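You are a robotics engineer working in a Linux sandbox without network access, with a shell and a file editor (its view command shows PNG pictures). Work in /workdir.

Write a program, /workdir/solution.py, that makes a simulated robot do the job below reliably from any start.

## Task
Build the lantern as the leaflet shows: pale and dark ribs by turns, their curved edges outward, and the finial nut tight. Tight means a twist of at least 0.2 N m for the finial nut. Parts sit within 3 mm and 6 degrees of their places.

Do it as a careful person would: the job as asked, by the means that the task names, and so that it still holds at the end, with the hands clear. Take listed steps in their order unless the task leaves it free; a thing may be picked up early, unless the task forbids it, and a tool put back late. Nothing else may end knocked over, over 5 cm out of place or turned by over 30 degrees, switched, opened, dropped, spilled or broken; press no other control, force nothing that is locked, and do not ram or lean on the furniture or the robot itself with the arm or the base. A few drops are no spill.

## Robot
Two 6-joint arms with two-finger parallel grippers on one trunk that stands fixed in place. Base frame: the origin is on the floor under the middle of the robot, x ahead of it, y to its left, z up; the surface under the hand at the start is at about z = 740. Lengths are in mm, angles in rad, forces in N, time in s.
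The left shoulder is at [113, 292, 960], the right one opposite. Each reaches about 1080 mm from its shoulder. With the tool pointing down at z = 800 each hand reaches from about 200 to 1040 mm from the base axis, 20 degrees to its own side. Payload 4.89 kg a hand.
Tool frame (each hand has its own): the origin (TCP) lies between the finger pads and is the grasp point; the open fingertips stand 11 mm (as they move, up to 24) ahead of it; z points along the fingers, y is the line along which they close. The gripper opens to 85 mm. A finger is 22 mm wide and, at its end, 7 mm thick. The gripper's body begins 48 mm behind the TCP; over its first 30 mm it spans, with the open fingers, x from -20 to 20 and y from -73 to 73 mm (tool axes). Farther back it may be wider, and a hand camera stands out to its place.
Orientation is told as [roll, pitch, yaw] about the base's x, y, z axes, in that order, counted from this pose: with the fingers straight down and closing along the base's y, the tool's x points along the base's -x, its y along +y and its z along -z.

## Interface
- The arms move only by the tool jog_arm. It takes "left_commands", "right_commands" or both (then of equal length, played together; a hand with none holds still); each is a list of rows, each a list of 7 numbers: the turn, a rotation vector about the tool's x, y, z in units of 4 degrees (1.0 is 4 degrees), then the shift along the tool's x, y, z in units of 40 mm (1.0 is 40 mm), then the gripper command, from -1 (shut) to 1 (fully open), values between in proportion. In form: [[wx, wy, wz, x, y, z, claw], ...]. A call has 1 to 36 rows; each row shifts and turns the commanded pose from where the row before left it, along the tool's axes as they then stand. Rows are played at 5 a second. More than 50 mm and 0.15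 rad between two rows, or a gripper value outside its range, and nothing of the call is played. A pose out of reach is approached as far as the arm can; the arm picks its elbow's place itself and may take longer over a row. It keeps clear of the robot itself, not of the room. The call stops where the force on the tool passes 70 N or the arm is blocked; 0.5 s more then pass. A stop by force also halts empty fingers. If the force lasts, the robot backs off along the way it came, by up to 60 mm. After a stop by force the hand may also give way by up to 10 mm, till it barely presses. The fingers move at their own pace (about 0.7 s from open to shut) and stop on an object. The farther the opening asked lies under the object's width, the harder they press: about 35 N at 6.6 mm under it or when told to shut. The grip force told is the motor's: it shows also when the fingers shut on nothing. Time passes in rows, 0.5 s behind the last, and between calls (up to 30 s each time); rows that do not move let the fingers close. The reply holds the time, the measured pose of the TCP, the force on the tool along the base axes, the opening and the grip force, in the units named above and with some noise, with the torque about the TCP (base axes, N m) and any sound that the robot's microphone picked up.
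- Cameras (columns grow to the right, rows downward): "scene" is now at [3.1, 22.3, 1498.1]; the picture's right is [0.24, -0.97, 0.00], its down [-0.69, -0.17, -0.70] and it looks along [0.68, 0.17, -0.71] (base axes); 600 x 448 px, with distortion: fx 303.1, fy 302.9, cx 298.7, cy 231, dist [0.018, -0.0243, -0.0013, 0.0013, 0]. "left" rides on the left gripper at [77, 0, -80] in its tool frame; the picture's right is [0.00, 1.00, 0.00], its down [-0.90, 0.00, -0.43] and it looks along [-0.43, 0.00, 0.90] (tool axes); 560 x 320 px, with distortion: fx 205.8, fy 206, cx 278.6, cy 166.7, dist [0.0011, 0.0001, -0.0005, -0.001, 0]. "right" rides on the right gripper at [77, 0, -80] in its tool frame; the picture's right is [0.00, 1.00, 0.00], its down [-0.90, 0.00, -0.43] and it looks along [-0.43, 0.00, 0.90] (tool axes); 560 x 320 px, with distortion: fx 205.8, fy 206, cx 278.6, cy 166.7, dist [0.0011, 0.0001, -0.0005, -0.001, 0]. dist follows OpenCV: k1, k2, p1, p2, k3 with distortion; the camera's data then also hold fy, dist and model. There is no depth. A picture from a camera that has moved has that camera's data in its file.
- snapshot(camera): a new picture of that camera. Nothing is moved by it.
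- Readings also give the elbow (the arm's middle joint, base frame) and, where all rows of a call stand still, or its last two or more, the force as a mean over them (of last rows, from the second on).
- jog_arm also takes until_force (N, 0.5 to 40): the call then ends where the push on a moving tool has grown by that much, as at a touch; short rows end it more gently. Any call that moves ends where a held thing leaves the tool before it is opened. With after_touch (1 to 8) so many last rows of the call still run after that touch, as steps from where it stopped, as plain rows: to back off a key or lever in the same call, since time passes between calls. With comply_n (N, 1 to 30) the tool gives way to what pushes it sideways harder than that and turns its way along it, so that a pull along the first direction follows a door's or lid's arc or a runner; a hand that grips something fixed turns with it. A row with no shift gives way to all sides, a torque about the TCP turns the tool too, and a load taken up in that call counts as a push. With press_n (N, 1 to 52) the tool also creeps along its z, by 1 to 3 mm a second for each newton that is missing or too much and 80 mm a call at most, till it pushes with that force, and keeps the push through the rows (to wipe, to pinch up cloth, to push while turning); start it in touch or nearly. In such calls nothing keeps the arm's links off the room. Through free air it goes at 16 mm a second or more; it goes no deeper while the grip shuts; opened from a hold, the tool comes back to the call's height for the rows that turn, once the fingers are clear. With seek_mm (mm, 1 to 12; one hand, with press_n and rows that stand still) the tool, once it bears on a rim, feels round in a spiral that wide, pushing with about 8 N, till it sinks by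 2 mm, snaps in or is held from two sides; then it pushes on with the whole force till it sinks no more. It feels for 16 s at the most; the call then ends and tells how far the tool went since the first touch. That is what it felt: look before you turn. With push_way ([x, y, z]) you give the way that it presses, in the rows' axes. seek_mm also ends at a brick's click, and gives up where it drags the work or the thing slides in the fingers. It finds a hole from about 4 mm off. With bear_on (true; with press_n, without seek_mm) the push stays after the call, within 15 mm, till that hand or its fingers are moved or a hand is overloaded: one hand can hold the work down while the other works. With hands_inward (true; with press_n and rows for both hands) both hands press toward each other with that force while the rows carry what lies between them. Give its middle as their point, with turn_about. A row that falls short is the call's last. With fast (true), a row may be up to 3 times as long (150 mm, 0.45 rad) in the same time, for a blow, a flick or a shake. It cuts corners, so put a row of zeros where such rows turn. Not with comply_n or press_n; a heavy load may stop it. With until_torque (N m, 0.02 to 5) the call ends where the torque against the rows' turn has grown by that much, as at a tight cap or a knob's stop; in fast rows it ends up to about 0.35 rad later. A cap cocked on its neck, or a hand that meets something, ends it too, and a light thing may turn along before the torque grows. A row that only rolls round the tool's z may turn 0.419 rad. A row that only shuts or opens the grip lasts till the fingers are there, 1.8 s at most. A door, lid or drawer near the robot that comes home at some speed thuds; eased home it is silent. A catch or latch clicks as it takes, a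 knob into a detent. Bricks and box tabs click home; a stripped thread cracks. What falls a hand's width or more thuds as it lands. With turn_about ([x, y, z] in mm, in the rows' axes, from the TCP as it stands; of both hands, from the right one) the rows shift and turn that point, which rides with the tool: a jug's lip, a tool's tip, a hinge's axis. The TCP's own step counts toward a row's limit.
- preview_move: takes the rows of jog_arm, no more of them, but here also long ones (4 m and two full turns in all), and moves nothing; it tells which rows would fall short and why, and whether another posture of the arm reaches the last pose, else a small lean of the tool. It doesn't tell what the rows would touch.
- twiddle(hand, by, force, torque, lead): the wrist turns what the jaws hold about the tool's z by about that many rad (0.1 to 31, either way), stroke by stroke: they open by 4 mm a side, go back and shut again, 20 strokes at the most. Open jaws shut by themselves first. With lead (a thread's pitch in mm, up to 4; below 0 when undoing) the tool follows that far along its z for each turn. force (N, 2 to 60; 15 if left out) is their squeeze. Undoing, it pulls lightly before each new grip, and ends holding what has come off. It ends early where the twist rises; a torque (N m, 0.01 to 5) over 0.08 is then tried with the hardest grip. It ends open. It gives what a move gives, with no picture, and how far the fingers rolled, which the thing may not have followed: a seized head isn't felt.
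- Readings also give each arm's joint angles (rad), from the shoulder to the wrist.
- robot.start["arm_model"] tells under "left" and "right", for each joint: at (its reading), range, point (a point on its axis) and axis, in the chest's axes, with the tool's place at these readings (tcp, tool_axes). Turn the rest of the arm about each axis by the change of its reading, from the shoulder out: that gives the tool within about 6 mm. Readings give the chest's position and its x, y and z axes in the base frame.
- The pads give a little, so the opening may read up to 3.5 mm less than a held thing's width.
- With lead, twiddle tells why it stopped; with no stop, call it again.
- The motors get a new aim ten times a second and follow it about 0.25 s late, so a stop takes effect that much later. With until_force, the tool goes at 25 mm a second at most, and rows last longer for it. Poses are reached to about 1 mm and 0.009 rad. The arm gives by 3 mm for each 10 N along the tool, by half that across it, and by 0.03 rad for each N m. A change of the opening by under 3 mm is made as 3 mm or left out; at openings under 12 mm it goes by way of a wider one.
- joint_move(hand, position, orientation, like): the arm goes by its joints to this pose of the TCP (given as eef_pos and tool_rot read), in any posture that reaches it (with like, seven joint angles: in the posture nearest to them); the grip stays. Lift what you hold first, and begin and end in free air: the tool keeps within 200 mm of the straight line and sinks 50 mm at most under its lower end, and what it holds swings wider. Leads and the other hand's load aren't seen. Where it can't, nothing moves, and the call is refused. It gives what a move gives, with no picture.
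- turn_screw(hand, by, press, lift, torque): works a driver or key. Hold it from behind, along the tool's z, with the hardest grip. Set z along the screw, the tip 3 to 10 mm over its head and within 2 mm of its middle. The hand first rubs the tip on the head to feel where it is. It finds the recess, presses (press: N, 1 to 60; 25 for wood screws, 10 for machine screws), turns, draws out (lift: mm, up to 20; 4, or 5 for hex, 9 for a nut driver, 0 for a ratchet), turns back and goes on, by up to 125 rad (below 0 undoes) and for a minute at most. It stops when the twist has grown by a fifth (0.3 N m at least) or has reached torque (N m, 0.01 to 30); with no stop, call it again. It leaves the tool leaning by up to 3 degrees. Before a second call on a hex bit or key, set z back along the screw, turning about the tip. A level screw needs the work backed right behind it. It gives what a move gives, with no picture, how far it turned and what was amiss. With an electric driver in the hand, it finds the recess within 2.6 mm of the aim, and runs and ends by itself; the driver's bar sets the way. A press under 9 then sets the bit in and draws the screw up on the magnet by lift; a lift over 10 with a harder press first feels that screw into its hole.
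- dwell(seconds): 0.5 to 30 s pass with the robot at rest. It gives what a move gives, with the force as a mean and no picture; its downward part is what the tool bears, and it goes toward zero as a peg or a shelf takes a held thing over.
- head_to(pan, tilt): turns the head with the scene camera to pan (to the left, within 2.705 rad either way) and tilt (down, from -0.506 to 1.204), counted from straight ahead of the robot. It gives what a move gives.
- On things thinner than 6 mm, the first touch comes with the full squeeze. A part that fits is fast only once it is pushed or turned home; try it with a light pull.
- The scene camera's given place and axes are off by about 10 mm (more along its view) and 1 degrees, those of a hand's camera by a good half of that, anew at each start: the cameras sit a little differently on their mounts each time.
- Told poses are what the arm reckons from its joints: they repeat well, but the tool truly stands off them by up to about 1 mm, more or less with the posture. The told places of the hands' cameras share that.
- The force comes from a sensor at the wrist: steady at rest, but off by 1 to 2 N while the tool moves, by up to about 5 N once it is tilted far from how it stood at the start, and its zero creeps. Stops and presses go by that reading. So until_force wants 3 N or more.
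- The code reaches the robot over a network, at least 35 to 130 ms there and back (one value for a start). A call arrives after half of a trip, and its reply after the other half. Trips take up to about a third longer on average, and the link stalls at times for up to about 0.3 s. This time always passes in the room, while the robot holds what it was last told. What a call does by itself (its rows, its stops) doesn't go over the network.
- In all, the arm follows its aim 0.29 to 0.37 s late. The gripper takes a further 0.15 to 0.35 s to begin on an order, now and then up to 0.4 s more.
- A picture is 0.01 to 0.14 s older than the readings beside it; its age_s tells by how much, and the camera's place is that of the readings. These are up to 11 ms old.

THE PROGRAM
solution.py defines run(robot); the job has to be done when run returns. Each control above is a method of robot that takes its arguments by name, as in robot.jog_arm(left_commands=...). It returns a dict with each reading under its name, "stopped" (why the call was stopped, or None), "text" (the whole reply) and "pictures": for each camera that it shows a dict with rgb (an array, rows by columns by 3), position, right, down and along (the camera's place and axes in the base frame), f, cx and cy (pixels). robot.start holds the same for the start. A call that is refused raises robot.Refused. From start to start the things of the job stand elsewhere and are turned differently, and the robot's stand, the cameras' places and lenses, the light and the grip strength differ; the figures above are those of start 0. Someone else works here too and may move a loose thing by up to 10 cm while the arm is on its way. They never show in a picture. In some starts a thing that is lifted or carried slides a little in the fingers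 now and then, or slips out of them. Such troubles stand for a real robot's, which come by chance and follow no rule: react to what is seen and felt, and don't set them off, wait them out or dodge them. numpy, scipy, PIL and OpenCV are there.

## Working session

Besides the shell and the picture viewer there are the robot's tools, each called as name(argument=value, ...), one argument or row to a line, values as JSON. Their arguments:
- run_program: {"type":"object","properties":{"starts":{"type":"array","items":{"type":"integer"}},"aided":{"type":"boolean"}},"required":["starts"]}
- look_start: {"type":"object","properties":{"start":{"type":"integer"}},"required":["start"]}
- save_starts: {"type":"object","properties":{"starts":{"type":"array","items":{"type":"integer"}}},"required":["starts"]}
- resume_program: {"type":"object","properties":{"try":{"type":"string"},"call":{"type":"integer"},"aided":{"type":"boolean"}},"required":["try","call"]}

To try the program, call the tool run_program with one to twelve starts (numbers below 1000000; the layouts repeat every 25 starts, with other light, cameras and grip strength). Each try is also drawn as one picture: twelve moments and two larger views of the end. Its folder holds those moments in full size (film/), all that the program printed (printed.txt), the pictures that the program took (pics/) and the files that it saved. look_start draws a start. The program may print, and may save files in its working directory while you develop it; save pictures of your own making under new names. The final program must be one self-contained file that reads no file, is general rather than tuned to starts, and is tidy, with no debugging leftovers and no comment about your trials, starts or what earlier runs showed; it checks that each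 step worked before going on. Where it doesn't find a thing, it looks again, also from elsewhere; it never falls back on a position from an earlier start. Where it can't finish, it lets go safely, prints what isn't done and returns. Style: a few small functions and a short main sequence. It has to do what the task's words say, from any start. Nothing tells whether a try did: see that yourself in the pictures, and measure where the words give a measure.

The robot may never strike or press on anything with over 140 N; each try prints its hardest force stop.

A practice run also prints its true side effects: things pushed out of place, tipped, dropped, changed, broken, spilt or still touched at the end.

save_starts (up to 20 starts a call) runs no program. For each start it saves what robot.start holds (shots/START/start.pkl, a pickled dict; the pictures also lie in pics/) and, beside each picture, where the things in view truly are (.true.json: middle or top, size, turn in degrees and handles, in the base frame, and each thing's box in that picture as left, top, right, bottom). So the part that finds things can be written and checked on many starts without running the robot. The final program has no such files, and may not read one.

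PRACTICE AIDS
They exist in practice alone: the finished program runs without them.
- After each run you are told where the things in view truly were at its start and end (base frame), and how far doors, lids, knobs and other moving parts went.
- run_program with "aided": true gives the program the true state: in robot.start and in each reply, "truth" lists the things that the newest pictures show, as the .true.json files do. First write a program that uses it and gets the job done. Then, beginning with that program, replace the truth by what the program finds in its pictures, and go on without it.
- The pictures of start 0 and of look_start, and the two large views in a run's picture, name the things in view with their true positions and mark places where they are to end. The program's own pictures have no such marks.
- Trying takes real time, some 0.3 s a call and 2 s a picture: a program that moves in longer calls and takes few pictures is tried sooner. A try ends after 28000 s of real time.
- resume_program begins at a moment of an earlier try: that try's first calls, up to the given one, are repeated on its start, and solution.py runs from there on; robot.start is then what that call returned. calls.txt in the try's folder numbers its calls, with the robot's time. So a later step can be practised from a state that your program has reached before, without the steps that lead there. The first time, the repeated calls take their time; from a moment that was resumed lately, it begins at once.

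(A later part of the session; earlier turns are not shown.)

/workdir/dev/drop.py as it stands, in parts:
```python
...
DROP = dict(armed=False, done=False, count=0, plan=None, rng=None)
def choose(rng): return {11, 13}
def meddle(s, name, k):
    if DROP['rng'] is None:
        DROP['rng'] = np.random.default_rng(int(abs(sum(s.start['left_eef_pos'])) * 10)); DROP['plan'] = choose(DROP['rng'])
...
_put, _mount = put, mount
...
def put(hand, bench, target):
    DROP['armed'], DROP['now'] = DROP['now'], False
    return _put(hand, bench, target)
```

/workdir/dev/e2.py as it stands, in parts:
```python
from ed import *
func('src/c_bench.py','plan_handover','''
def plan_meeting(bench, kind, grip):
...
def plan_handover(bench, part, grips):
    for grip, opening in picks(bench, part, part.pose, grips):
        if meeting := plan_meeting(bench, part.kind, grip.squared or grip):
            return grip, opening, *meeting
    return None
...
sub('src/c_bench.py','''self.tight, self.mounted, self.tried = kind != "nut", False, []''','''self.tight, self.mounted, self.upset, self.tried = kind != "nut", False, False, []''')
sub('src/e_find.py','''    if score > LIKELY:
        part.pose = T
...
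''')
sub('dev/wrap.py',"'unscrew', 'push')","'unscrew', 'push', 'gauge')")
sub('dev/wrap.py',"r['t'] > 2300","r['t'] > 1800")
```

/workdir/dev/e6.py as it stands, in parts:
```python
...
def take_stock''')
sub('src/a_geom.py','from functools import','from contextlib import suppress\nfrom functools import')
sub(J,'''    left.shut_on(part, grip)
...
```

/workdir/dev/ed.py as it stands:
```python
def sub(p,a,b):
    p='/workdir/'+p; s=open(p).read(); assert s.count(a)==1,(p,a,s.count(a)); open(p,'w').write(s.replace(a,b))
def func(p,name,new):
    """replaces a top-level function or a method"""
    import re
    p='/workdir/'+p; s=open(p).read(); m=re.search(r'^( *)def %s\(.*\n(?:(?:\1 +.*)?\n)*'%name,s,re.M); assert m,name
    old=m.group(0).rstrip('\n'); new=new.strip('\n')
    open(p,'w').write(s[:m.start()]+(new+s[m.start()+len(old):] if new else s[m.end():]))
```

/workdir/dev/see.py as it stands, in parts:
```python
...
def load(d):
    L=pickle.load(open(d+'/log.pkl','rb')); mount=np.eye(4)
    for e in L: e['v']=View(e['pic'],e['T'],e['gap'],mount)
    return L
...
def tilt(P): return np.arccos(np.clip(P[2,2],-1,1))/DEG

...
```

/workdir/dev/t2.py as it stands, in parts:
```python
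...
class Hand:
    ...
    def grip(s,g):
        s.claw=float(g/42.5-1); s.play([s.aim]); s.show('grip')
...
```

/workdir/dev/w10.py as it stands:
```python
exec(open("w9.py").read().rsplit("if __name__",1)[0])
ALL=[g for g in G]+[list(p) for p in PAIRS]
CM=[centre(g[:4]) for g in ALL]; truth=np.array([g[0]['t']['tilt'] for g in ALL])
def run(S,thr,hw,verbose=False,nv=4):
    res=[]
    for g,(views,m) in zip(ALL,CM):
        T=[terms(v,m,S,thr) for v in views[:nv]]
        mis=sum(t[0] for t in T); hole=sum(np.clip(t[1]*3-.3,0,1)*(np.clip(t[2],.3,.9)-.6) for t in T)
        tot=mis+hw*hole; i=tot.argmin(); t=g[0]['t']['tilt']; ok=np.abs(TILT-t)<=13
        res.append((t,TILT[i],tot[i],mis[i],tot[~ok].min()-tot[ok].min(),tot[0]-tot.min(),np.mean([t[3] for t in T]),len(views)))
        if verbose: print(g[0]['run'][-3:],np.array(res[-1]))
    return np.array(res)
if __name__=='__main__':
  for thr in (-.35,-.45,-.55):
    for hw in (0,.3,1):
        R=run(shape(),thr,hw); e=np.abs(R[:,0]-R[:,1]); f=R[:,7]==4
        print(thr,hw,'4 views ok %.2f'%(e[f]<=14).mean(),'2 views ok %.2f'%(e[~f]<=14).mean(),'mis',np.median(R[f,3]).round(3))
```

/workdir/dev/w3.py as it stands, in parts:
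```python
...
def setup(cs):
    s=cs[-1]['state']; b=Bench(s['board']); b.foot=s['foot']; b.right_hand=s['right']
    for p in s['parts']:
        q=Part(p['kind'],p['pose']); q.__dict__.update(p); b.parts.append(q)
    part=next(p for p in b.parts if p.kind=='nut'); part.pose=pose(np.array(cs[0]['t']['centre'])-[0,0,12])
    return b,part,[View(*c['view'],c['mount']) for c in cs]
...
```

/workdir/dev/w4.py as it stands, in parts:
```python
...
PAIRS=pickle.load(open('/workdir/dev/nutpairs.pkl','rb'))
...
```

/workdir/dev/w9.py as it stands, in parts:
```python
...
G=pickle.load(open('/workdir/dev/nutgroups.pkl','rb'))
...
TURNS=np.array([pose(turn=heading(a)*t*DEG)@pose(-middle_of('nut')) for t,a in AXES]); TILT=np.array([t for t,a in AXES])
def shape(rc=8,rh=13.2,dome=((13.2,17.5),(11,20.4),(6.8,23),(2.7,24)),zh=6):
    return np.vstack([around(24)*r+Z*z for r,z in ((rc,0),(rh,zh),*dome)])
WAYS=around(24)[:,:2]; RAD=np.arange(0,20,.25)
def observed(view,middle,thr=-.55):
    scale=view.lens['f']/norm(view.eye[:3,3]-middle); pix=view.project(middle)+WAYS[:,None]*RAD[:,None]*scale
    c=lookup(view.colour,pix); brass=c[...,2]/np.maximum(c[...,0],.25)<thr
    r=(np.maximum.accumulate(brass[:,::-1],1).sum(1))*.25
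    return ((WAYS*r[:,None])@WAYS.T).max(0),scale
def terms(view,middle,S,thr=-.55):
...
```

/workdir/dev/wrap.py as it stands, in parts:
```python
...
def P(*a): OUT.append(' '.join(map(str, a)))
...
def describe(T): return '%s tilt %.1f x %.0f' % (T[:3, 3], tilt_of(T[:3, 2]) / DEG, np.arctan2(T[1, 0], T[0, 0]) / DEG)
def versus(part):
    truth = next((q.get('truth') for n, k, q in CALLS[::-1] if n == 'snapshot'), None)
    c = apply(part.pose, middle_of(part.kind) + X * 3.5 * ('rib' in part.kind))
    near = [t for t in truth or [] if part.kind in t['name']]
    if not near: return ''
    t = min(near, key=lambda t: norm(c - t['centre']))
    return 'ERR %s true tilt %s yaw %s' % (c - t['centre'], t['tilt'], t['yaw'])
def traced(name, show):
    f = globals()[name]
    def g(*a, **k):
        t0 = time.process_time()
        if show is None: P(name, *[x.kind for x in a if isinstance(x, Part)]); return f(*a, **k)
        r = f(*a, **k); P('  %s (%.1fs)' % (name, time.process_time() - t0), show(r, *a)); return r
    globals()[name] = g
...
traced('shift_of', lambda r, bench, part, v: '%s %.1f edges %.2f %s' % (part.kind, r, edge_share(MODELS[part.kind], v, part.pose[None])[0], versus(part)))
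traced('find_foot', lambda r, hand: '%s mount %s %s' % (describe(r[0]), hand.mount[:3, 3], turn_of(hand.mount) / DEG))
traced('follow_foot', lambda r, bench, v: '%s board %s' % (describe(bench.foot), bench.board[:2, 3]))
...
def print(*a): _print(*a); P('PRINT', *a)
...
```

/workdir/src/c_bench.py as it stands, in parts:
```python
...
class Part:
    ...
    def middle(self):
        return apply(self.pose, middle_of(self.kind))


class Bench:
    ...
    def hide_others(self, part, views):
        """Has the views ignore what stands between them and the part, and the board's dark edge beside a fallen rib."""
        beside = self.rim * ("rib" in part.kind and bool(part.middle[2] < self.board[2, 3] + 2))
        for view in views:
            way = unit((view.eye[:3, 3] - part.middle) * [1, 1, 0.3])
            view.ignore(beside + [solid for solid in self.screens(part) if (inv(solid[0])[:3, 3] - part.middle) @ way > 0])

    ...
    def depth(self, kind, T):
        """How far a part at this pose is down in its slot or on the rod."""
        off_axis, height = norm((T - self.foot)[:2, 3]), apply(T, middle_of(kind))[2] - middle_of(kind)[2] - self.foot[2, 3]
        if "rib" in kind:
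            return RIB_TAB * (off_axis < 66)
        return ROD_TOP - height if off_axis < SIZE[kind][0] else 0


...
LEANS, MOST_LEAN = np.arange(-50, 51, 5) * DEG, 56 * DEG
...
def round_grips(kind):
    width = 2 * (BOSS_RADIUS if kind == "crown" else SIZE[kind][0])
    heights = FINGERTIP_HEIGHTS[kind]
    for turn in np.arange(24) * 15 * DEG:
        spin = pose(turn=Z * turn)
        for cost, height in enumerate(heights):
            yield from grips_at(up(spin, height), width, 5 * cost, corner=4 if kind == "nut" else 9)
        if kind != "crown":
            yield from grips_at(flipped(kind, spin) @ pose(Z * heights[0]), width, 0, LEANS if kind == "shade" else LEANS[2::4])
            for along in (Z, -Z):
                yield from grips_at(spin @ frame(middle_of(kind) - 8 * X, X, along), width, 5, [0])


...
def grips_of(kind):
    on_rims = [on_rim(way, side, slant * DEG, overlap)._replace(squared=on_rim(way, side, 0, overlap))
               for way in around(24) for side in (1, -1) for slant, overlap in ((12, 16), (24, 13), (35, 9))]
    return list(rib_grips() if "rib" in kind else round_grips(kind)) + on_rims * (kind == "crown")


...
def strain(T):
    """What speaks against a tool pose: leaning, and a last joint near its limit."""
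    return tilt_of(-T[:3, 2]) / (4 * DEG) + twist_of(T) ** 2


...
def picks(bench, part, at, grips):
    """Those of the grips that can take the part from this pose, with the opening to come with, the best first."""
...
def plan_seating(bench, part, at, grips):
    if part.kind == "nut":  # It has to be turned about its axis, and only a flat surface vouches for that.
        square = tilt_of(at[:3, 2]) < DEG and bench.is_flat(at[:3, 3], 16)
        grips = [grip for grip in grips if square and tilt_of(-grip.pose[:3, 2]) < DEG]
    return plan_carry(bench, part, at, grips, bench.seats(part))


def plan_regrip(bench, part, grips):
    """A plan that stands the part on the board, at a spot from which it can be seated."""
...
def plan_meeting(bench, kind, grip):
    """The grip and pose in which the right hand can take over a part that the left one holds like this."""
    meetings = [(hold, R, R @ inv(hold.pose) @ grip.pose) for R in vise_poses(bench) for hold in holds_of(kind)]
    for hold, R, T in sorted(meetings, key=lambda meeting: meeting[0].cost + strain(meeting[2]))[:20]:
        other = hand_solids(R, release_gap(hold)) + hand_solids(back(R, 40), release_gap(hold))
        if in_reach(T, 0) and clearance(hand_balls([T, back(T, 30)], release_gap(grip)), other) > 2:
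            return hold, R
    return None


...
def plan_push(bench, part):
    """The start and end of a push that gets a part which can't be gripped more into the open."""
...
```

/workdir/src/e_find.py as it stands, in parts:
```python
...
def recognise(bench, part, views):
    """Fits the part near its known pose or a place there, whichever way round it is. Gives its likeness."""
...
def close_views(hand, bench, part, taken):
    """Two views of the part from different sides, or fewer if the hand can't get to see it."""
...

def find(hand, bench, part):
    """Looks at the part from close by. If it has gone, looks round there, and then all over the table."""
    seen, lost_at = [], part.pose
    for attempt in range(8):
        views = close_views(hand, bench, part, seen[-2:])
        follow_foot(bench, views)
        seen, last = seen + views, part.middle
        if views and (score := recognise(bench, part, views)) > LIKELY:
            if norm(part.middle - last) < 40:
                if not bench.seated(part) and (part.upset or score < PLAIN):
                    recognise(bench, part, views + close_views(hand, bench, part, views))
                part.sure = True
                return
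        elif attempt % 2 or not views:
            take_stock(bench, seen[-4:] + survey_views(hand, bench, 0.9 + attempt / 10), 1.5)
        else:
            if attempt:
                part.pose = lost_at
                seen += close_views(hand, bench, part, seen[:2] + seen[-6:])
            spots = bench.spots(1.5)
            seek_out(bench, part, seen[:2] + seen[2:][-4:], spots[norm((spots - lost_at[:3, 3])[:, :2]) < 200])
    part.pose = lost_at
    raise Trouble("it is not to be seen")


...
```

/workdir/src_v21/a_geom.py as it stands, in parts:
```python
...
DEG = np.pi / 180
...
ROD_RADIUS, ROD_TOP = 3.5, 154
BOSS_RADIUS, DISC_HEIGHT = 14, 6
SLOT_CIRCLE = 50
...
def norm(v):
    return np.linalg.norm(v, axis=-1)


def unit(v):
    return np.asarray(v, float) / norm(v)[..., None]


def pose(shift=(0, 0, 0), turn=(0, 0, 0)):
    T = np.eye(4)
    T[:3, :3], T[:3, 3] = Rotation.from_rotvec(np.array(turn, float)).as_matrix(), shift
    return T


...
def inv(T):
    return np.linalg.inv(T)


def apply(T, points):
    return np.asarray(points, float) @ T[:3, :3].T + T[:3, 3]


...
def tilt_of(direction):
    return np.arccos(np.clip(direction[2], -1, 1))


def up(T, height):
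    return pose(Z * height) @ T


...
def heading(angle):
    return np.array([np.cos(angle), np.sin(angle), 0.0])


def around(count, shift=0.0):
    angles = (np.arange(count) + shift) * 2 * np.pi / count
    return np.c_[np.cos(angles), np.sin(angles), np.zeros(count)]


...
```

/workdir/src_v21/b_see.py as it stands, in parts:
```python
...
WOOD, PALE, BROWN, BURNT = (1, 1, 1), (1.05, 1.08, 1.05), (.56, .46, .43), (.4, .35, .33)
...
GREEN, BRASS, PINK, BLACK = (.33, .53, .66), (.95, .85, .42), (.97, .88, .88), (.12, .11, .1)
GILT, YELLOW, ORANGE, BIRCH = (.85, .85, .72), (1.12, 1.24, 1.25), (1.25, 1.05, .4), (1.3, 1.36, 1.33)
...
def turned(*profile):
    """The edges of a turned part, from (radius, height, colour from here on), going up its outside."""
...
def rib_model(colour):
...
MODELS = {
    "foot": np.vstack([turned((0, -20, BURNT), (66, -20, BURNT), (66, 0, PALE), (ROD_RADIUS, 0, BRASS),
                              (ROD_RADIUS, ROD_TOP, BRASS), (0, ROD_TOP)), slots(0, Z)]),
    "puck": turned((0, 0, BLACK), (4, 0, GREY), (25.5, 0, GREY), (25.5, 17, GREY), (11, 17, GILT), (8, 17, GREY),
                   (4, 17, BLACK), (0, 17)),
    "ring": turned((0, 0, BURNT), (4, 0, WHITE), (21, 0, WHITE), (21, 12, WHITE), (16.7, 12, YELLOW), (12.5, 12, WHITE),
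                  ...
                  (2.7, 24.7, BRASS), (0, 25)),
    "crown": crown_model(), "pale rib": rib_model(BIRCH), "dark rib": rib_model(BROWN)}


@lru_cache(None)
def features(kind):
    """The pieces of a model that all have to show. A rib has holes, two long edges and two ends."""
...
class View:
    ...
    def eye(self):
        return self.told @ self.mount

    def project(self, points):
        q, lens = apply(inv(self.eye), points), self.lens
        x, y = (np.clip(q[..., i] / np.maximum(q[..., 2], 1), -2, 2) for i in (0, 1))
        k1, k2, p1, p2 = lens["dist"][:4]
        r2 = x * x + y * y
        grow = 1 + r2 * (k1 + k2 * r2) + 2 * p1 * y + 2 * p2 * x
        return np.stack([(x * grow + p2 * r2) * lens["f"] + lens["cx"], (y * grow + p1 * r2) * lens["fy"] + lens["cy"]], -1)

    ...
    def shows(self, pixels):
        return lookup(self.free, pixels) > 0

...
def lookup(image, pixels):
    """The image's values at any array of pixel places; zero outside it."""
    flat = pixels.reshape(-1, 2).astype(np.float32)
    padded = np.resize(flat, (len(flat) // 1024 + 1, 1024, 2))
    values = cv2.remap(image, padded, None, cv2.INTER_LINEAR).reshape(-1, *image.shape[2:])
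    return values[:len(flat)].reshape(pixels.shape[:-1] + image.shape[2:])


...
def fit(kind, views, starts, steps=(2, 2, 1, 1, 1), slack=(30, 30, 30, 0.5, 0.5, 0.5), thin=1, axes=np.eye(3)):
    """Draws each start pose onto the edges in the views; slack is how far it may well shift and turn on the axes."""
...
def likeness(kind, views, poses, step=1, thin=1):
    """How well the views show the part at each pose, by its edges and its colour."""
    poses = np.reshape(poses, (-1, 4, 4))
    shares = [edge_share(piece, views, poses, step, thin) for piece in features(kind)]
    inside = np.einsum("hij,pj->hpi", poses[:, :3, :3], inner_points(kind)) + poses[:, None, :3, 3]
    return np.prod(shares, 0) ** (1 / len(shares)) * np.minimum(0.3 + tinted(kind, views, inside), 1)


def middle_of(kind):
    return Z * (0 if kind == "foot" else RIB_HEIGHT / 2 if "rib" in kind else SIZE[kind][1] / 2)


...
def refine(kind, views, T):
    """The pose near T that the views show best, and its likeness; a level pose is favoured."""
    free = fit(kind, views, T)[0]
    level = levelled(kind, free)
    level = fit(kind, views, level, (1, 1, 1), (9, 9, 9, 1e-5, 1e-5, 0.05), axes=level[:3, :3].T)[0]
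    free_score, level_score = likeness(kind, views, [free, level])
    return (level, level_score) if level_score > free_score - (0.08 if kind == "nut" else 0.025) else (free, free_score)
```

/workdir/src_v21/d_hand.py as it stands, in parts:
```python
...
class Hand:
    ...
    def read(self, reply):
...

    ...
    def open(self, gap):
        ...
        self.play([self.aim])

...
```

```bash
cd /workdir/dev; cat > w12.py <<'EOF'
exec(open("w10.py").read().rsplit("if __name__",1)[0])
OLD=MODELS['nut']
def new(smooth,zh=6,rc=8.5,rh=13.2,top=24.5):
    M=turned((0,0,BLACK),(4,0,ORANGE),(rc,0,ORANGE),(rh,zh,ORANGE),(rh,17.5,BRASS),(11.3,20.8,BRASS),(7.2,23.3,BRASS),(2.7,top,BRASS),(0,top))
    if smooth: M[norm(M[:,:2])+M[:,2]>5,19]=1
    return M
S=shape(rc=8.5); LIE=[]
for g,(views,m) in zip(ALL,CM):
    T=[terms(v,m,S,-.5) for v in views]; tot=sum(t[0]+np.clip(t[1]*3-.3,0,1)*(np.clip(t[2],.3,.9)-.6) for t in T); LIE.append(TURNS[tot.argmin()])
for tag,M in (('old',OLD),('new',new(0)),('smooth',new(1))):
    MODELS['nut']=M; features.cache_clear(); up_,tl=[],[]
    for g,L in zip(ALL,LIE):
        b,part,views=setup(g[:4]); t=g[0]['t']; c=np.array(t['centre'])
        if t['tilt']==0:
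            b.hide_others(part,views[:2]); part.pose=pose([3,-2,1])@part.pose; T,s=refine('nut',views[:2],part.pose); up_.append((*(apply(T,middle_of('nut'))-c),s,tilt(T)))
        elif len(g)>2:
            b.hide_others(part,views); T,s=refine('nut',views,part.pose); m=apply(T,middle_of('nut')); T=fit('nut',views,pose(m)@L,(2,1,1),(9,9,9,1e-4,1e-4,1e-4))[0]
            tl.append((*(m-c),s,*(apply(T,middle_of('nut'))-c),likeness('nut',views,T)[0]))
    up_,tl=np.array(up_),np.array(tl); print(tag,'upright mean',up_.mean(0),'sd',up_.std(0),'min s',up_[:,3].min(),'max tilt',up_[:,4].max()); print('   tilted mean',tl.mean(0),'sd',tl.std(0),tl[:,[3,7]].min(0))
EOF
time python3 w12.py
```

```text
old upright mean [ 0.28  0.   -1.01  0.72  0.05] sd [0.5  0.49 0.72 0.01 0.09] min s 0.6982858830911557 max tilt 0.42857005872025217
   tilted mean [-0.02  0.34  0.25  0.64 -0.08  0.31 -1.02  0.58] sd [0.62 0.88 1.1  0.06 0.6  0.81 0.83 0.08] [0.49 0.41]
new upright mean [ 0.09  0.04 -1.13  0.74  0.06] sd [0.47 0.49 0.59 0.02 0.12] min s 0.6497094758057832 max tilt 0.4645426135566801
   tilted mean [-0.01  0.32 -0.09  0.63  0.04  0.16 -0.92  0.57] sd [0.62 0.88 1.11 0.06 0.53 0.82 0.96 0.1 ] [0.47 0.35]
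smooth upright mean [ 0.09  0.09 -1.17  0.79  0.04] sd [0.46 0.48 0.66 0.02 0.04] min s 0.6837325057500993 max tilt 0.1844300656624747
   tilted mean [-0.02  0.29 -0.04  0.71  0.08  0.16 -0.72  0.63] sd [0.6  0.87 1.11 0.06 0.55 0.84 0.93 0.12] [0.51 0.38]
real	0m34.427s
user	0m31.270s
sys	0m3.100s
```

```bash
cd /workdir/dev; cat > e3.py <<'EOF'
from ed import *
s=open('/workdir/src/b_see.py').read()
open('/workdir/src/b_see.py','w').write(s+'''

def nut_lie(views, middle):
    """How the nut lies round its middle. It looks like a ball, but for the finer shape of its outline and its dark hole."""
    tips = np.radians([0, *range(36, 181, 12)])
    poses = np.array([pose(middle, axis * tip) @ pose(-middle_of("nut")) for tip in tips for axis in around(int(1 + 30 * np.sin(tip)))])
    hulls = np.array([apply(T, np.vstack([MODELS["nut"][:, :3], COLLAR_RADIUS * around(24)])) for T in poses])
    ways, radii, misfit = around(24)[:, :2], np.arange(0, 18, 0.25), 0.1 * (poses[:, 2, 2] < 1)
    for view in views:
        sight = view.eye[:3, 3] - middle
        scale = view.lens["f"] / norm(sight)
        pixels = view.project(middle) + ways[:, None] * radii[:, None] * scale
        brightness, _, blue = lookup(view.colour, pixels).T
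        rim = ways.T * ((blue < -0.5 * np.maximum(brightness, 0.25)) * radii[:, None]).max(0)
        off = (ways @ rim).max(1) - (view.project(hulls) @ ways.T).max(1) / scale
        shape = 2 * np.square(np.abs(np.fft.rfft(off / len(ways))[:, 2:])).sum(1)
        hole = lookup(view.colour, view.project(poses[:, :3, 3]))[:, 0] / np.median(brightness[radii < 10])
        facing = np.clip(-3 * poses[:, :3, 2] @ unit(sight) - 0.3, 0, 1)
        misfit += shape * view.shows(pixels[:, radii < 14]).all() + facing * (np.clip(hole, 0.3, 0.9) - 0.6)
    return poses[np.argmin(misfit)]
''')
sub('src/a_geom.py','BOSS_RADIUS, DISC_HEIGHT = 14, 6','BOSS_RADIUS, DISC_HEIGHT, COLLAR_RADIUS = 14, 6, 8.5')
EOF
python3 e3.py; cat > w13.py <<'EOF'
exec(open("w9.py").read().rsplit("if __name__",1)[0])
for tag,ALL,sl in (('first4',G,slice(0,4)),('last4',G,slice(2,6)),('pairs',PAIRS,slice(0,2))):
    out=[];AX=[]
    for g in ALL:
        b,part,views=setup(g[sl]); b.hide_others(part,views); T,s=refine('nut',views,part.pose); L=nut_lie(views,apply(T,middle_of('nut'))); out.append((g[0]['t']['tilt'],tilt(L))); AX.append(L[:3,2])
    out=np.array(out); print(tag,len(out),out[np.abs(out[:,0]-out[:,1])>12].tolist())
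    if tag=='first4': A0=np.array(AX)
    if tag=='last4': print(np.sort(np.arccos(np.clip((A0*AX).sum(1),-1,1))/DEG).round()[-20:])
EOF
time python3 w13.py
```

```text
first4 54 [[180.0, 0.0], [90.0, 0.0], [180.0, 0.0], [59.0, 72.0], [122.0, 48.000000000000014], [180.0, 167.99999999999997], [180.0, 167.99999999999997]]
last4 54 [[48.0, 108.0], [180.0, 167.99999999999997], [0.0, 96.0], [48.0, 132.0], [180.0, 167.99999999999997], [180.0, 167.99999999999997], [180.0, 167.99999999999997], [48.0, 108.0], [180.0, 167.99999999999997], [180.0, 167.99999999999997], [59.0, 72.0], [180.0, 167.99999999999997], [180.0, 167.99999999999997], [180.0, 167.99999999999997], [180.0, 167.99999999999997], [180.0, 167.99999999999997], [180.0, 167.99999999999997], [180.0, 167.99999999999997], [180.0, 167.99999999999997], [180.0, 167.99999999999997], [180.0, 167.99999999999997]]
[ 12.  12.  12.  15.  17.  19.  19.  23.  23.  23.  23.  86.  88.  89.  92.  96.  96. 166. 168. 180.]
pairs 64 [[0.0, 156.0], [14.0, 96.0], [0.0, 96.0], [90.0, 36.00000000000001], [90.0, 36.00000000000001], [180.0, 167.99999999999997], [90.0, 36.00000000000001], [90.0, 108.0], [90.0, 72.0], [14.0, 108.0], [90.0, 0.0]]
real	0m23.193s
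user	0m22.227s
sys	0m0.316s
```

```bash
cd /workdir/dev; cat > w14.py <<'EOF'
exec(open("w9.py").read().rsplit("if __name__",1)[0])
for g in G:
  for sl in (slice(0,4),slice(2,6)):
    b,part,views=setup(g[sl]); b.hide_others(part,views); T,s=refine('nut',views,part.pose); m=apply(T,middle_of('nut')); L=nut_lie(views,m); t=g[0]['t']
    if abs(tilt(L)-t['tilt'])>14:
        print(g[0]['run'][-3:],g[0]['n'],sl.start,t['tilt'],round(tilt(L)),m-t['centre'],[int(v.shows(v.project(m)+10*WAYS).all()) for v in views],[round(observed(v,m)[0].mean(),1) for v in views], [round(norm(v.eye[:3,3]-m)) for v in views])
EOF
time python3 w14.py
```

```text
224 73 2 48 108 [ 0.3  0.  -1.3] [1, 1, 1, 1] [np.float64(14.3), np.float64(13.7), np.float64(13.8), np.float64(13.4)] [260, 261, 250, 261]
224 118 0 180 0 [ 0.97 -0.35  0.52] [1, 1, 1, 1] [np.float64(14.4), np.float64(13.7), np.float64(14.1), np.float64(13.9)] [250, 261, 260, 259]
224 163 0 90 0 [ 0.68  1.04 -0.3 ] [1, 1, 1, 1] [np.float64(13.1), np.float64(13.5), np.float64(14.1), np.float64(13.5)] [250, 261, 261, 249]
342 83 2 0 96 [ 0.24  0.97 -0.43] [1, 0, 1, 0] [np.float64(14.4), np.float64(14.6), np.float64(14.3), np.float64(14.4)] [252, 253, 243, 243]
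342 174 2 48 132 [-0.55  0.72 -0.44] [1, 0, 1, 1] [np.float64(14.5), np.float64(14.0), np.float64(14.4), np.float64(14.4)] [253, 255, 244, 254]
343 39 2 48 108 [ 0.86 -1.75 -0.09] [1, 1, 1, 1] [np.float64(14.4), np.float64(13.6), np.float64(14.2), np.float64(13.5)] [257, 256, 246, 256]
343 134 0 180 0 [ 0.35 -0.9   1.96] [1, 1, 1, 1] [np.float64(14.2), np.float64(13.5), np.float64(14.3), np.float64(13.8)] [247, 258, 256, 258]
350 195 0 122 48 [-0.82  1.15 -1.07] [1, 1, 1, 1] [np.float64(14.5), np.float64(13.8), np.float64(14.0), np.float64(14.2)] [242, 250, 252, 243]
real	0m18.113s
user	0m16.728s
sys	0m0.388s
```

```bash
cd /workdir/dev; cat > w15.py <<'EOF'
exec(open("w9.py").read().rsplit("if __name__",1)[0])
tips = np.radians([0, *range(36, 157, 12),180])
R0=np.array([pose(turn=axis * tip) @ pose(-middle_of("nut")) for tip in tips for axis in around(int(1 + 30 * np.sin(tip)))]); TL=np.array([tilt(T) for T in R0])
SH=dict(old=np.vstack([MODELS["nut"][:, :3], COLLAR_RADIUS * around(24)]),own=shape(rc=8.5))
D=[]
for g in G:
    b,part,views=setup(g); b.hide_others(part,views)
    for sl in (slice(0,4),slice(2,6),slice(1,5)):
        T,s=refine('nut',views[sl],part.pose); m=apply(T,middle_of('nut')); P=pose(m)@R0; rows=[]
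        for view in views[sl]:
            d={}; sight=view.eye[:3,3]-m; scale=view.lens['f']/norm(sight); radii=np.arange(0,18,.25); pix=view.project(m)+WAYS[:,None]*radii[:,None]*scale
            br,_,blue=lookup(view.colour,pix).T; rim=WAYS.T*((blue<-.5*np.maximum(br,.25))*radii[:,None]).max(0)
            for k,S in SH.items():
                off=(WAYS@rim).max(1)-(view.project(np.einsum('hij,pj->hpi',P[:,:3,:3],S)+P[:,None,:3,3])@WAYS.T).max(1)/scale
                d[k]=2*np.square(np.abs(np.fft.rfft(off/24)[:,2:])).sum(1)
            d['shown']=view.shows(pix[:,radii<14]).mean(); d['facing']=-P[:,:3,2]@unit(sight); B=view.colour[...,0]
            for k,im in (('plain',B),('erode',cv2.erode(B,np.ones((3,3))))):
                d[k]=lookup(im,view.project(P[:,:3,3]))/np.median(br[32])
            rows.append(d)
        D.append((g[0]['t']['tilt'],rows))
pickle.dump((D,TL),open('nutD.pkl','wb'))
EOF
python3 w15.py; cat > w16.py <<'EOF'
import pickle,numpy as np,itertools
D,TL=pickle.load(open('nutD.pkl','rb')); out=[]
for sh,h,w,mid,f0,mask in itertools.product(('old','own'),('plain','erode'),(1,2,3),(.5,.6,.7),(.3,.6),(0,.9,1)):
    mar=[]
    for t,rows in D:
        tot=.1*(TL>1)+sum(d[sh]*(d['shown']>=mask)+w*np.clip(3*d['facing']-f0,0,1)*(np.clip(d[h],mid-.3,mid+.3)-mid) for d in rows)
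        ok=np.abs(TL-t)<=(25 if 150<t<160 else 14); mar.append(tot[~ok].min()-tot[ok].min())
    out.append(((np.array(mar)<0).sum(),-np.percentile(mar,10).round(2),sh,h,w,mid,f0,mask))
for o in sorted(out)[:14]: print(*o)
print(len(D)); print(*[o for o in sorted(out) if o[2]=='old'][:4],sep='\n')
EOF
python3 w16.py
```

```text
0 -0.22 own erode 3 0.5 0.6 0
0 -0.22 own erode 3 0.5 0.6 0.9
0 -0.22 own erode 3 0.5 0.6 1
1 -0.22 own erode 2 0.5 0.6 0
1 -0.22 own erode 2 0.5 0.6 0.9
1 -0.22 own erode 2 0.5 0.6 1
1 -0.21 own erode 1 0.5 0.6 0
2 -0.25 own erode 2 0.6 0.3 0
2 -0.24 own erode 2 0.6 0.3 0.9
2 -0.22 own erode 1 0.6 0.3 0
2 -0.22 own erode 1 0.6 0.3 0.9
2 -0.21 own erode 1 0.5 0.6 0.9
2 -0.21 own erode 1 0.5 0.6 1
2 -0.21 own erode 1 0.6 0.6 0
162
(np.int64(4), np.float64(-0.21), 'old', 'erode', 2, 0.6, 0.3, 0)
(np.int64(4), np.float64(-0.21), 'old', 'erode', 2, 0.6, 0.3, 0.9)
(np.int64(4), np.float64(-0.18), 'old', 'erode', 1, 0.5, 0.6, 0)
(np.int64(5), np.float64(-0.26), 'old', 'erode', 3, 0.5, 0.3, 0)
```

```bash
cd /workdir/dev; cat > e4.py <<'EOF'
from ed import *
func('src/b_see.py','nut_lie','''
def nut_lie(views, middle):
    """How the nut lies round its middle. It looks like a ball, but for the finer shape of its outline and its dark hole."""
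    turns = [axis * tip for tip in np.radians([0, *range(36, 157, 12), 180]) for axis in around(int(1 + 30 * np.sin(tip)))]
    poses = np.array([pose(middle, turn) @ pose(-middle_of("nut")) for turn in turns])
    hulls = np.array([apply(T, NUT_HULL) for T in poses])
    ways, radii, misfit = around(24)[:, :2], np.arange(0, 18, 0.25), 0.1 * (norm(turns) > 0)
    for view in views:
        sight = view.eye[:3, 3] - middle
        scale = view.lens["f"] / norm(sight)
        brightness, _, blue = lookup(view.colour, view.project(middle) + ways[:, None] * radii[:, None] * scale).T
        rim = ways.T * ((blue < -0.5 * np.maximum(brightness, 0.25)) * radii[:, None]).max(0)
        off = (ways @ rim).max(1) - (view.project(hulls) @ ways.T).max(1) / scale
        hole = lookup(cv2.erode(view.colour[..., 0], None), view.project(poses[:, :3, 3])) / np.median(brightness[radii == 8])
        facing = np.clip(-3 * poses[:, :3, 2] @ unit(sight) - 0.6, 0, 1)
        misfit += 2 * norm(np.fft.rfft(off / len(ways))[:, 2:]) ** 2 + 3 * facing * np.clip(hole - 0.5, -0.3, 0.3)
    return poses[np.argmin(misfit)]
''')
sub('src/a_geom.py','BOSS_RADIUS, DISC_HEIGHT, COLLAR_RADIUS = 14, 6, 8.5','BOSS_RADIUS, DISC_HEIGHT = 14, 6')
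sub('src/b_see.py','''"dark rib": rib_model(BROWN)}
''','''"dark rib": rib_model(BROWN)}
NUT_HULL = np.vstack([around(24) * r + Z * z for r, z in ((8.5, 0), (13.2, 6), (13.2, 17.5), (11, 20.4), (6.8, 23), (2.7, 24))])
''')
sub('src/e_find.py','''                    recognise(bench, part, views + close_views(hand, bench, part, views))
''','''                    look_closer(hand, bench, part, views)
''')
sub('src/e_find.py','''def find(hand, bench, part):''','''def look_closer(hand, bench, part, views):
    """Checks a doubtful pose from two more sides."""
    views = views + close_views(hand, bench, part, views)
    recognise(bench, part, views)
    if part.kind == "nut" and part.upset and not bench.right_hand and not bench.depth("nut", part.pose):
        part.pose = nut_lie(views, part.middle)


def find(hand, bench, part):''')
sub('dev/wrap.py',"traced('find_foot'","traced('look_closer', lambda r, hand, bench, part, v: '%s %s %s' % (part.kind, describe(part.pose), versus(part)))\ntraced('find_foot'")
EOF
python3 e4.py; python3 w13.py; cat > w17.py <<'EOF'
exec(open("w9.py").read().rsplit("if __name__",1)[0])
rng=np.random.default_rng(0)
for t,z in ((0,762),(48,765),(60,765),(72,764),(84,764),(96,764),(108,764),(120,764),(132,764),(156,763),(180,762)):
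  row=[]
  for k in range(6):
    g=G[rng.integers(len(G))]; b,part,views=setup(g[:1]); b.parts=[p for p in b.parts if p is part or 'rib' in p.kind]; part.tried=[]
    part.pose=pose([*g[0]['t']['centre'][:2],z-rng.uniform(0,1.5)],heading(rng.uniform(0,7))*t*DEG)@pose(-middle_of('nut')); gr=grips_of('nut')
    for f in (lambda:plan_seating(b,part,part.pose,gr),lambda:plan_regrip(b,part,gr),lambda:plan_handover(b,part,gr),lambda:None):
        p=f()
        if p: break
    row.append('none' if not p else '%s %2.0f/%3.0f'%('H' if len(p)==4 else 'R',tilt_of(-(part.pose@p[0].pose)[:3,2])/DEG,tilt_of(-p[0].pose[:3,2])/DEG))
  print(t,row)
EOF
time python3 w17.py
```

```text
first4 54 [[48.0, 35.999999999999986], [59.0, 72.0]]
last4 54 []
[  0.   0.   0.   0.   0.   0.  11.  12.  12.  12.  12.  12.  12.  12.  13.  13.  14.  17.  17. 103.]
pairs 64 [[14.0, 108.0], [0.0, 96.0], [180.0, 156.0], [90.0, 107.99999999999999], [180.0, 156.0], [90.0, 36.00000000000001], [0.0, 96.0], [180.0, 156.0], [180.0, 156.0], [180.0, 156.0], [180.0, 156.0], [14.0, 72.00000000000001], [0.0, 48.000000000000014]]
0 ['R  0/  0', 'R  0/  0', 'R  0/  0', 'R  0/  0', 'R  0/  0', 'R  0/  0']
48 ['R 27/ 40', 'R  4/ 50', 'R  2/ 50', 'R 17/ 45', 'R  3/ 50', 'R 18/ 50']
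60 ['R 27/ 40', 'R 10/ 50', 'R 14/ 50', 'R 11/ 50', 'R 10/ 50', 'H 31/ 90']
72 ['R 22/ 50', 'R 27/ 50', 'R 23/ 50', 'R 22/ 50', 'R 28/ 50', 'R 28/ 50']
84 ['none', 'H  6/ 90', 'R 38/ 50', 'R 38/ 50', 'R 34/ 50', 'R 35/ 50']
96 ['H 11/ 90', 'R 46/ 50', 'R 47/ 50', 'H  6/ 90', 'none', 'H 10/ 90']
108 ['H 19/ 90', 'H 18/ 90', 'H 18/ 90', 'none', 'H 19/ 90', 'H 18/ 90']
120 ['H 30/ 90', 'none', 'H 30/ 90', 'none', 'none', 'none']
132 ['H 48/180', 'H 42/ 90', 'H 42/ 90', 'none', 'none', 'H 42/ 90']
156 ['none', 'none', 'none', 'none', 'H 24/180', 'H 24/180']
180 ['H  0/180', 'H  0/180', 'H  0/180', 'H  0/180', 'H  0/180', 'H  0/180']
real	0m28.624s
user	0m28.440s
sys	0m0.265s
```

```bash
cd /workdir/dev; cat > e5.py <<'EOF'
from ed import *
sub('src/b_see.py','''    turns = [axis * tip for tip in np.radians([0, *range(36, 157, 12), 180]) for axis in around(int(1 + 30 * np.sin(tip)))]
    poses = np.array([pose(middle, turn) @ pose(-middle_of("nut")) for turn in turns])
''','''    poses = np.array([pose(middle, Z * yaw) @ pose(turn=Y * tip) @ pose(-middle_of("nut"))
                      for tip in np.radians([0, *range(36, 157, 12), 180])
                      for yaw in np.linspace(0, 2 * np.pi, int(1 + 30 * np.sin(tip)), endpoint=False)])
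''')
sub('src/b_see.py','0.1 * (norm(turns) > 0)','0.1 * (poses[:, 2, 2] < 0.9)')
sub('src/c_bench.py','''LEANS if kind == "shade" else LEANS[2::4])''','''LEANS[::1 if kind == "shade" else 2])''')
sub('dev/w17.py',"heading(rng.uniform(0,7))*t*DEG)@pose","Z*rng.uniform(0,7))@pose(turn=Y*t*DEG)@pose")
EOF
python3 e5.py; time python3 w17.py
```

```text
0 ['R  0/  0', 'R  0/  0', 'R  0/  0', 'R  0/  0', 'R  0/  0', 'R  0/  0']
48 ['R  2/ 50', 'R  2/ 50', 'R  2/ 50', 'R  2/ 50', 'R  2/ 50', 'R  2/ 50']
60 ['R 20/ 40', 'R 10/ 50', 'R 10/ 50', 'R 26/ 50', 'R 26/ 50', 'R 23/ 40']
72 ['R 22/ 50', 'R 22/ 50', 'R 22/ 50', 'R 22/ 50', 'R 26/ 50', 'R 22/ 50']
84 ['H  6/ 90', 'R 34/ 50', 'R 34/ 50', 'R 37/ 50', 'H  6/ 90', 'H 16/ 90']
96 ['H  6/ 90', 'none', 'none', 'R 46/ 50', 'R 46/ 50', 'R 48/ 50']
108 ['H 18/ 90', 'H 18/ 90', 'H 18/ 90', 'H 18/ 90', 'H 18/ 90', 'H 18/ 90']
120 ['H 30/ 90', 'none', 'H 30/ 90', 'H 50/170', 'H 30/ 90', 'H 30/ 90']
132 ['H 38/170', 'H 42/ 90', 'H 42/ 90', 'H 42/ 90', 'H 42/ 90', 'H 42/ 90']
156 ['none', 'H 14/170', 'H 14/170', 'H 34/170', 'H 15/170', 'H 15/170']
180 ['H  0/180', 'H  0/180', 'H  0/180', 'H  0/180', 'H  0/180', 'H 10/170']
real	0m40.279s
user	0m40.153s
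sys	0m0.198s
```

```bash
cd /workdir/dev; cat > w18.py <<'EOF'
exec(open("w9.py").read().rsplit("if __name__",1)[0])
rng=np.random.default_rng(0)
for t,z in ((0,762),(48,765),(60,765),(72,764),(84,764),(96,764),(108,764),(120,764),(132,764),(156,763),(180,762)):
  for k in range(6):
    g=G[rng.integers(len(G))]; b,part,views=setup(g[:1]); b.parts=[p for p in b.parts if p is part or 'rib' in p.kind]; part.tried=[]
    part.pose=pose([*g[0]['t']['centre'][:2],z-rng.uniform(0,1.5)],Z*rng.uniform(0,7))@pose(turn=Y*t*DEG)@pose(-middle_of('nut')); gr=grips_of('nut')
    if (t,k) in ((96,1),(96,2),(120,1),(156,0)):
        print(t,apply(inv(b.board),part.middle),len(list(picks(b,part,part.pose,gr))),'foot dist',norm((part.middle-b.foot[:3,3])[:2]), plan_push(b,part) is not None)
EOF
time python3 w18.py
```

```text
96 [144.24   9.51  12.06] 1 foot dist 144.6487067461756 True
96 [194.09  13.95  15.04] 3 foot dist 194.29141930718856 True
120 [185.44  91.44  13.43] 4 foot dist 206.85593549664313 True
156 [118.87  49.17  11.26] 21 foot dist 128.7389376359028 True
real	0m3.227s
user	0m3.216s
sys	0m0.194s
```

```bash
cd /workdir; python3 - <<'EOF'
import sys; sys.path.insert(0,'dev')
from ed import *
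sub('src/c_bench.py','strain(meeting[2]))[:20]','strain(meeting[2]))[:60]')
sub('dev/drop.py','def choose(rng): return {11, 13}','''def choose(rng):
    DROP['skew'] = dict(zip(rng.choice(np.arange(3, 11), 2, replace=False).tolist(), [(rng.uniform(5, 15), rng.choice([-1, 1]) * rng.uniform(4, 8)), (rng.uniform(11, 19), rng.uniform(-2, 2))]))
    return {13}''')
sub('dev/drop.py','''    return _put(hand, bench, target)''','''    skew = DROP.get('skew', {}).pop(DROP['count'] - 1, None)
    if skew:
        P('  INJECT skew', skew); hand.grip = hand.grip._replace(pose=up(hand.grip.pose, -skew[0]) @ pose(turn=Y * skew[1] * DEG))
    return _put(hand, bench, target)''')
EOF
dev/build.sh dev/wrap.py dev/drop.py
```

```text
1753 solution.py
```

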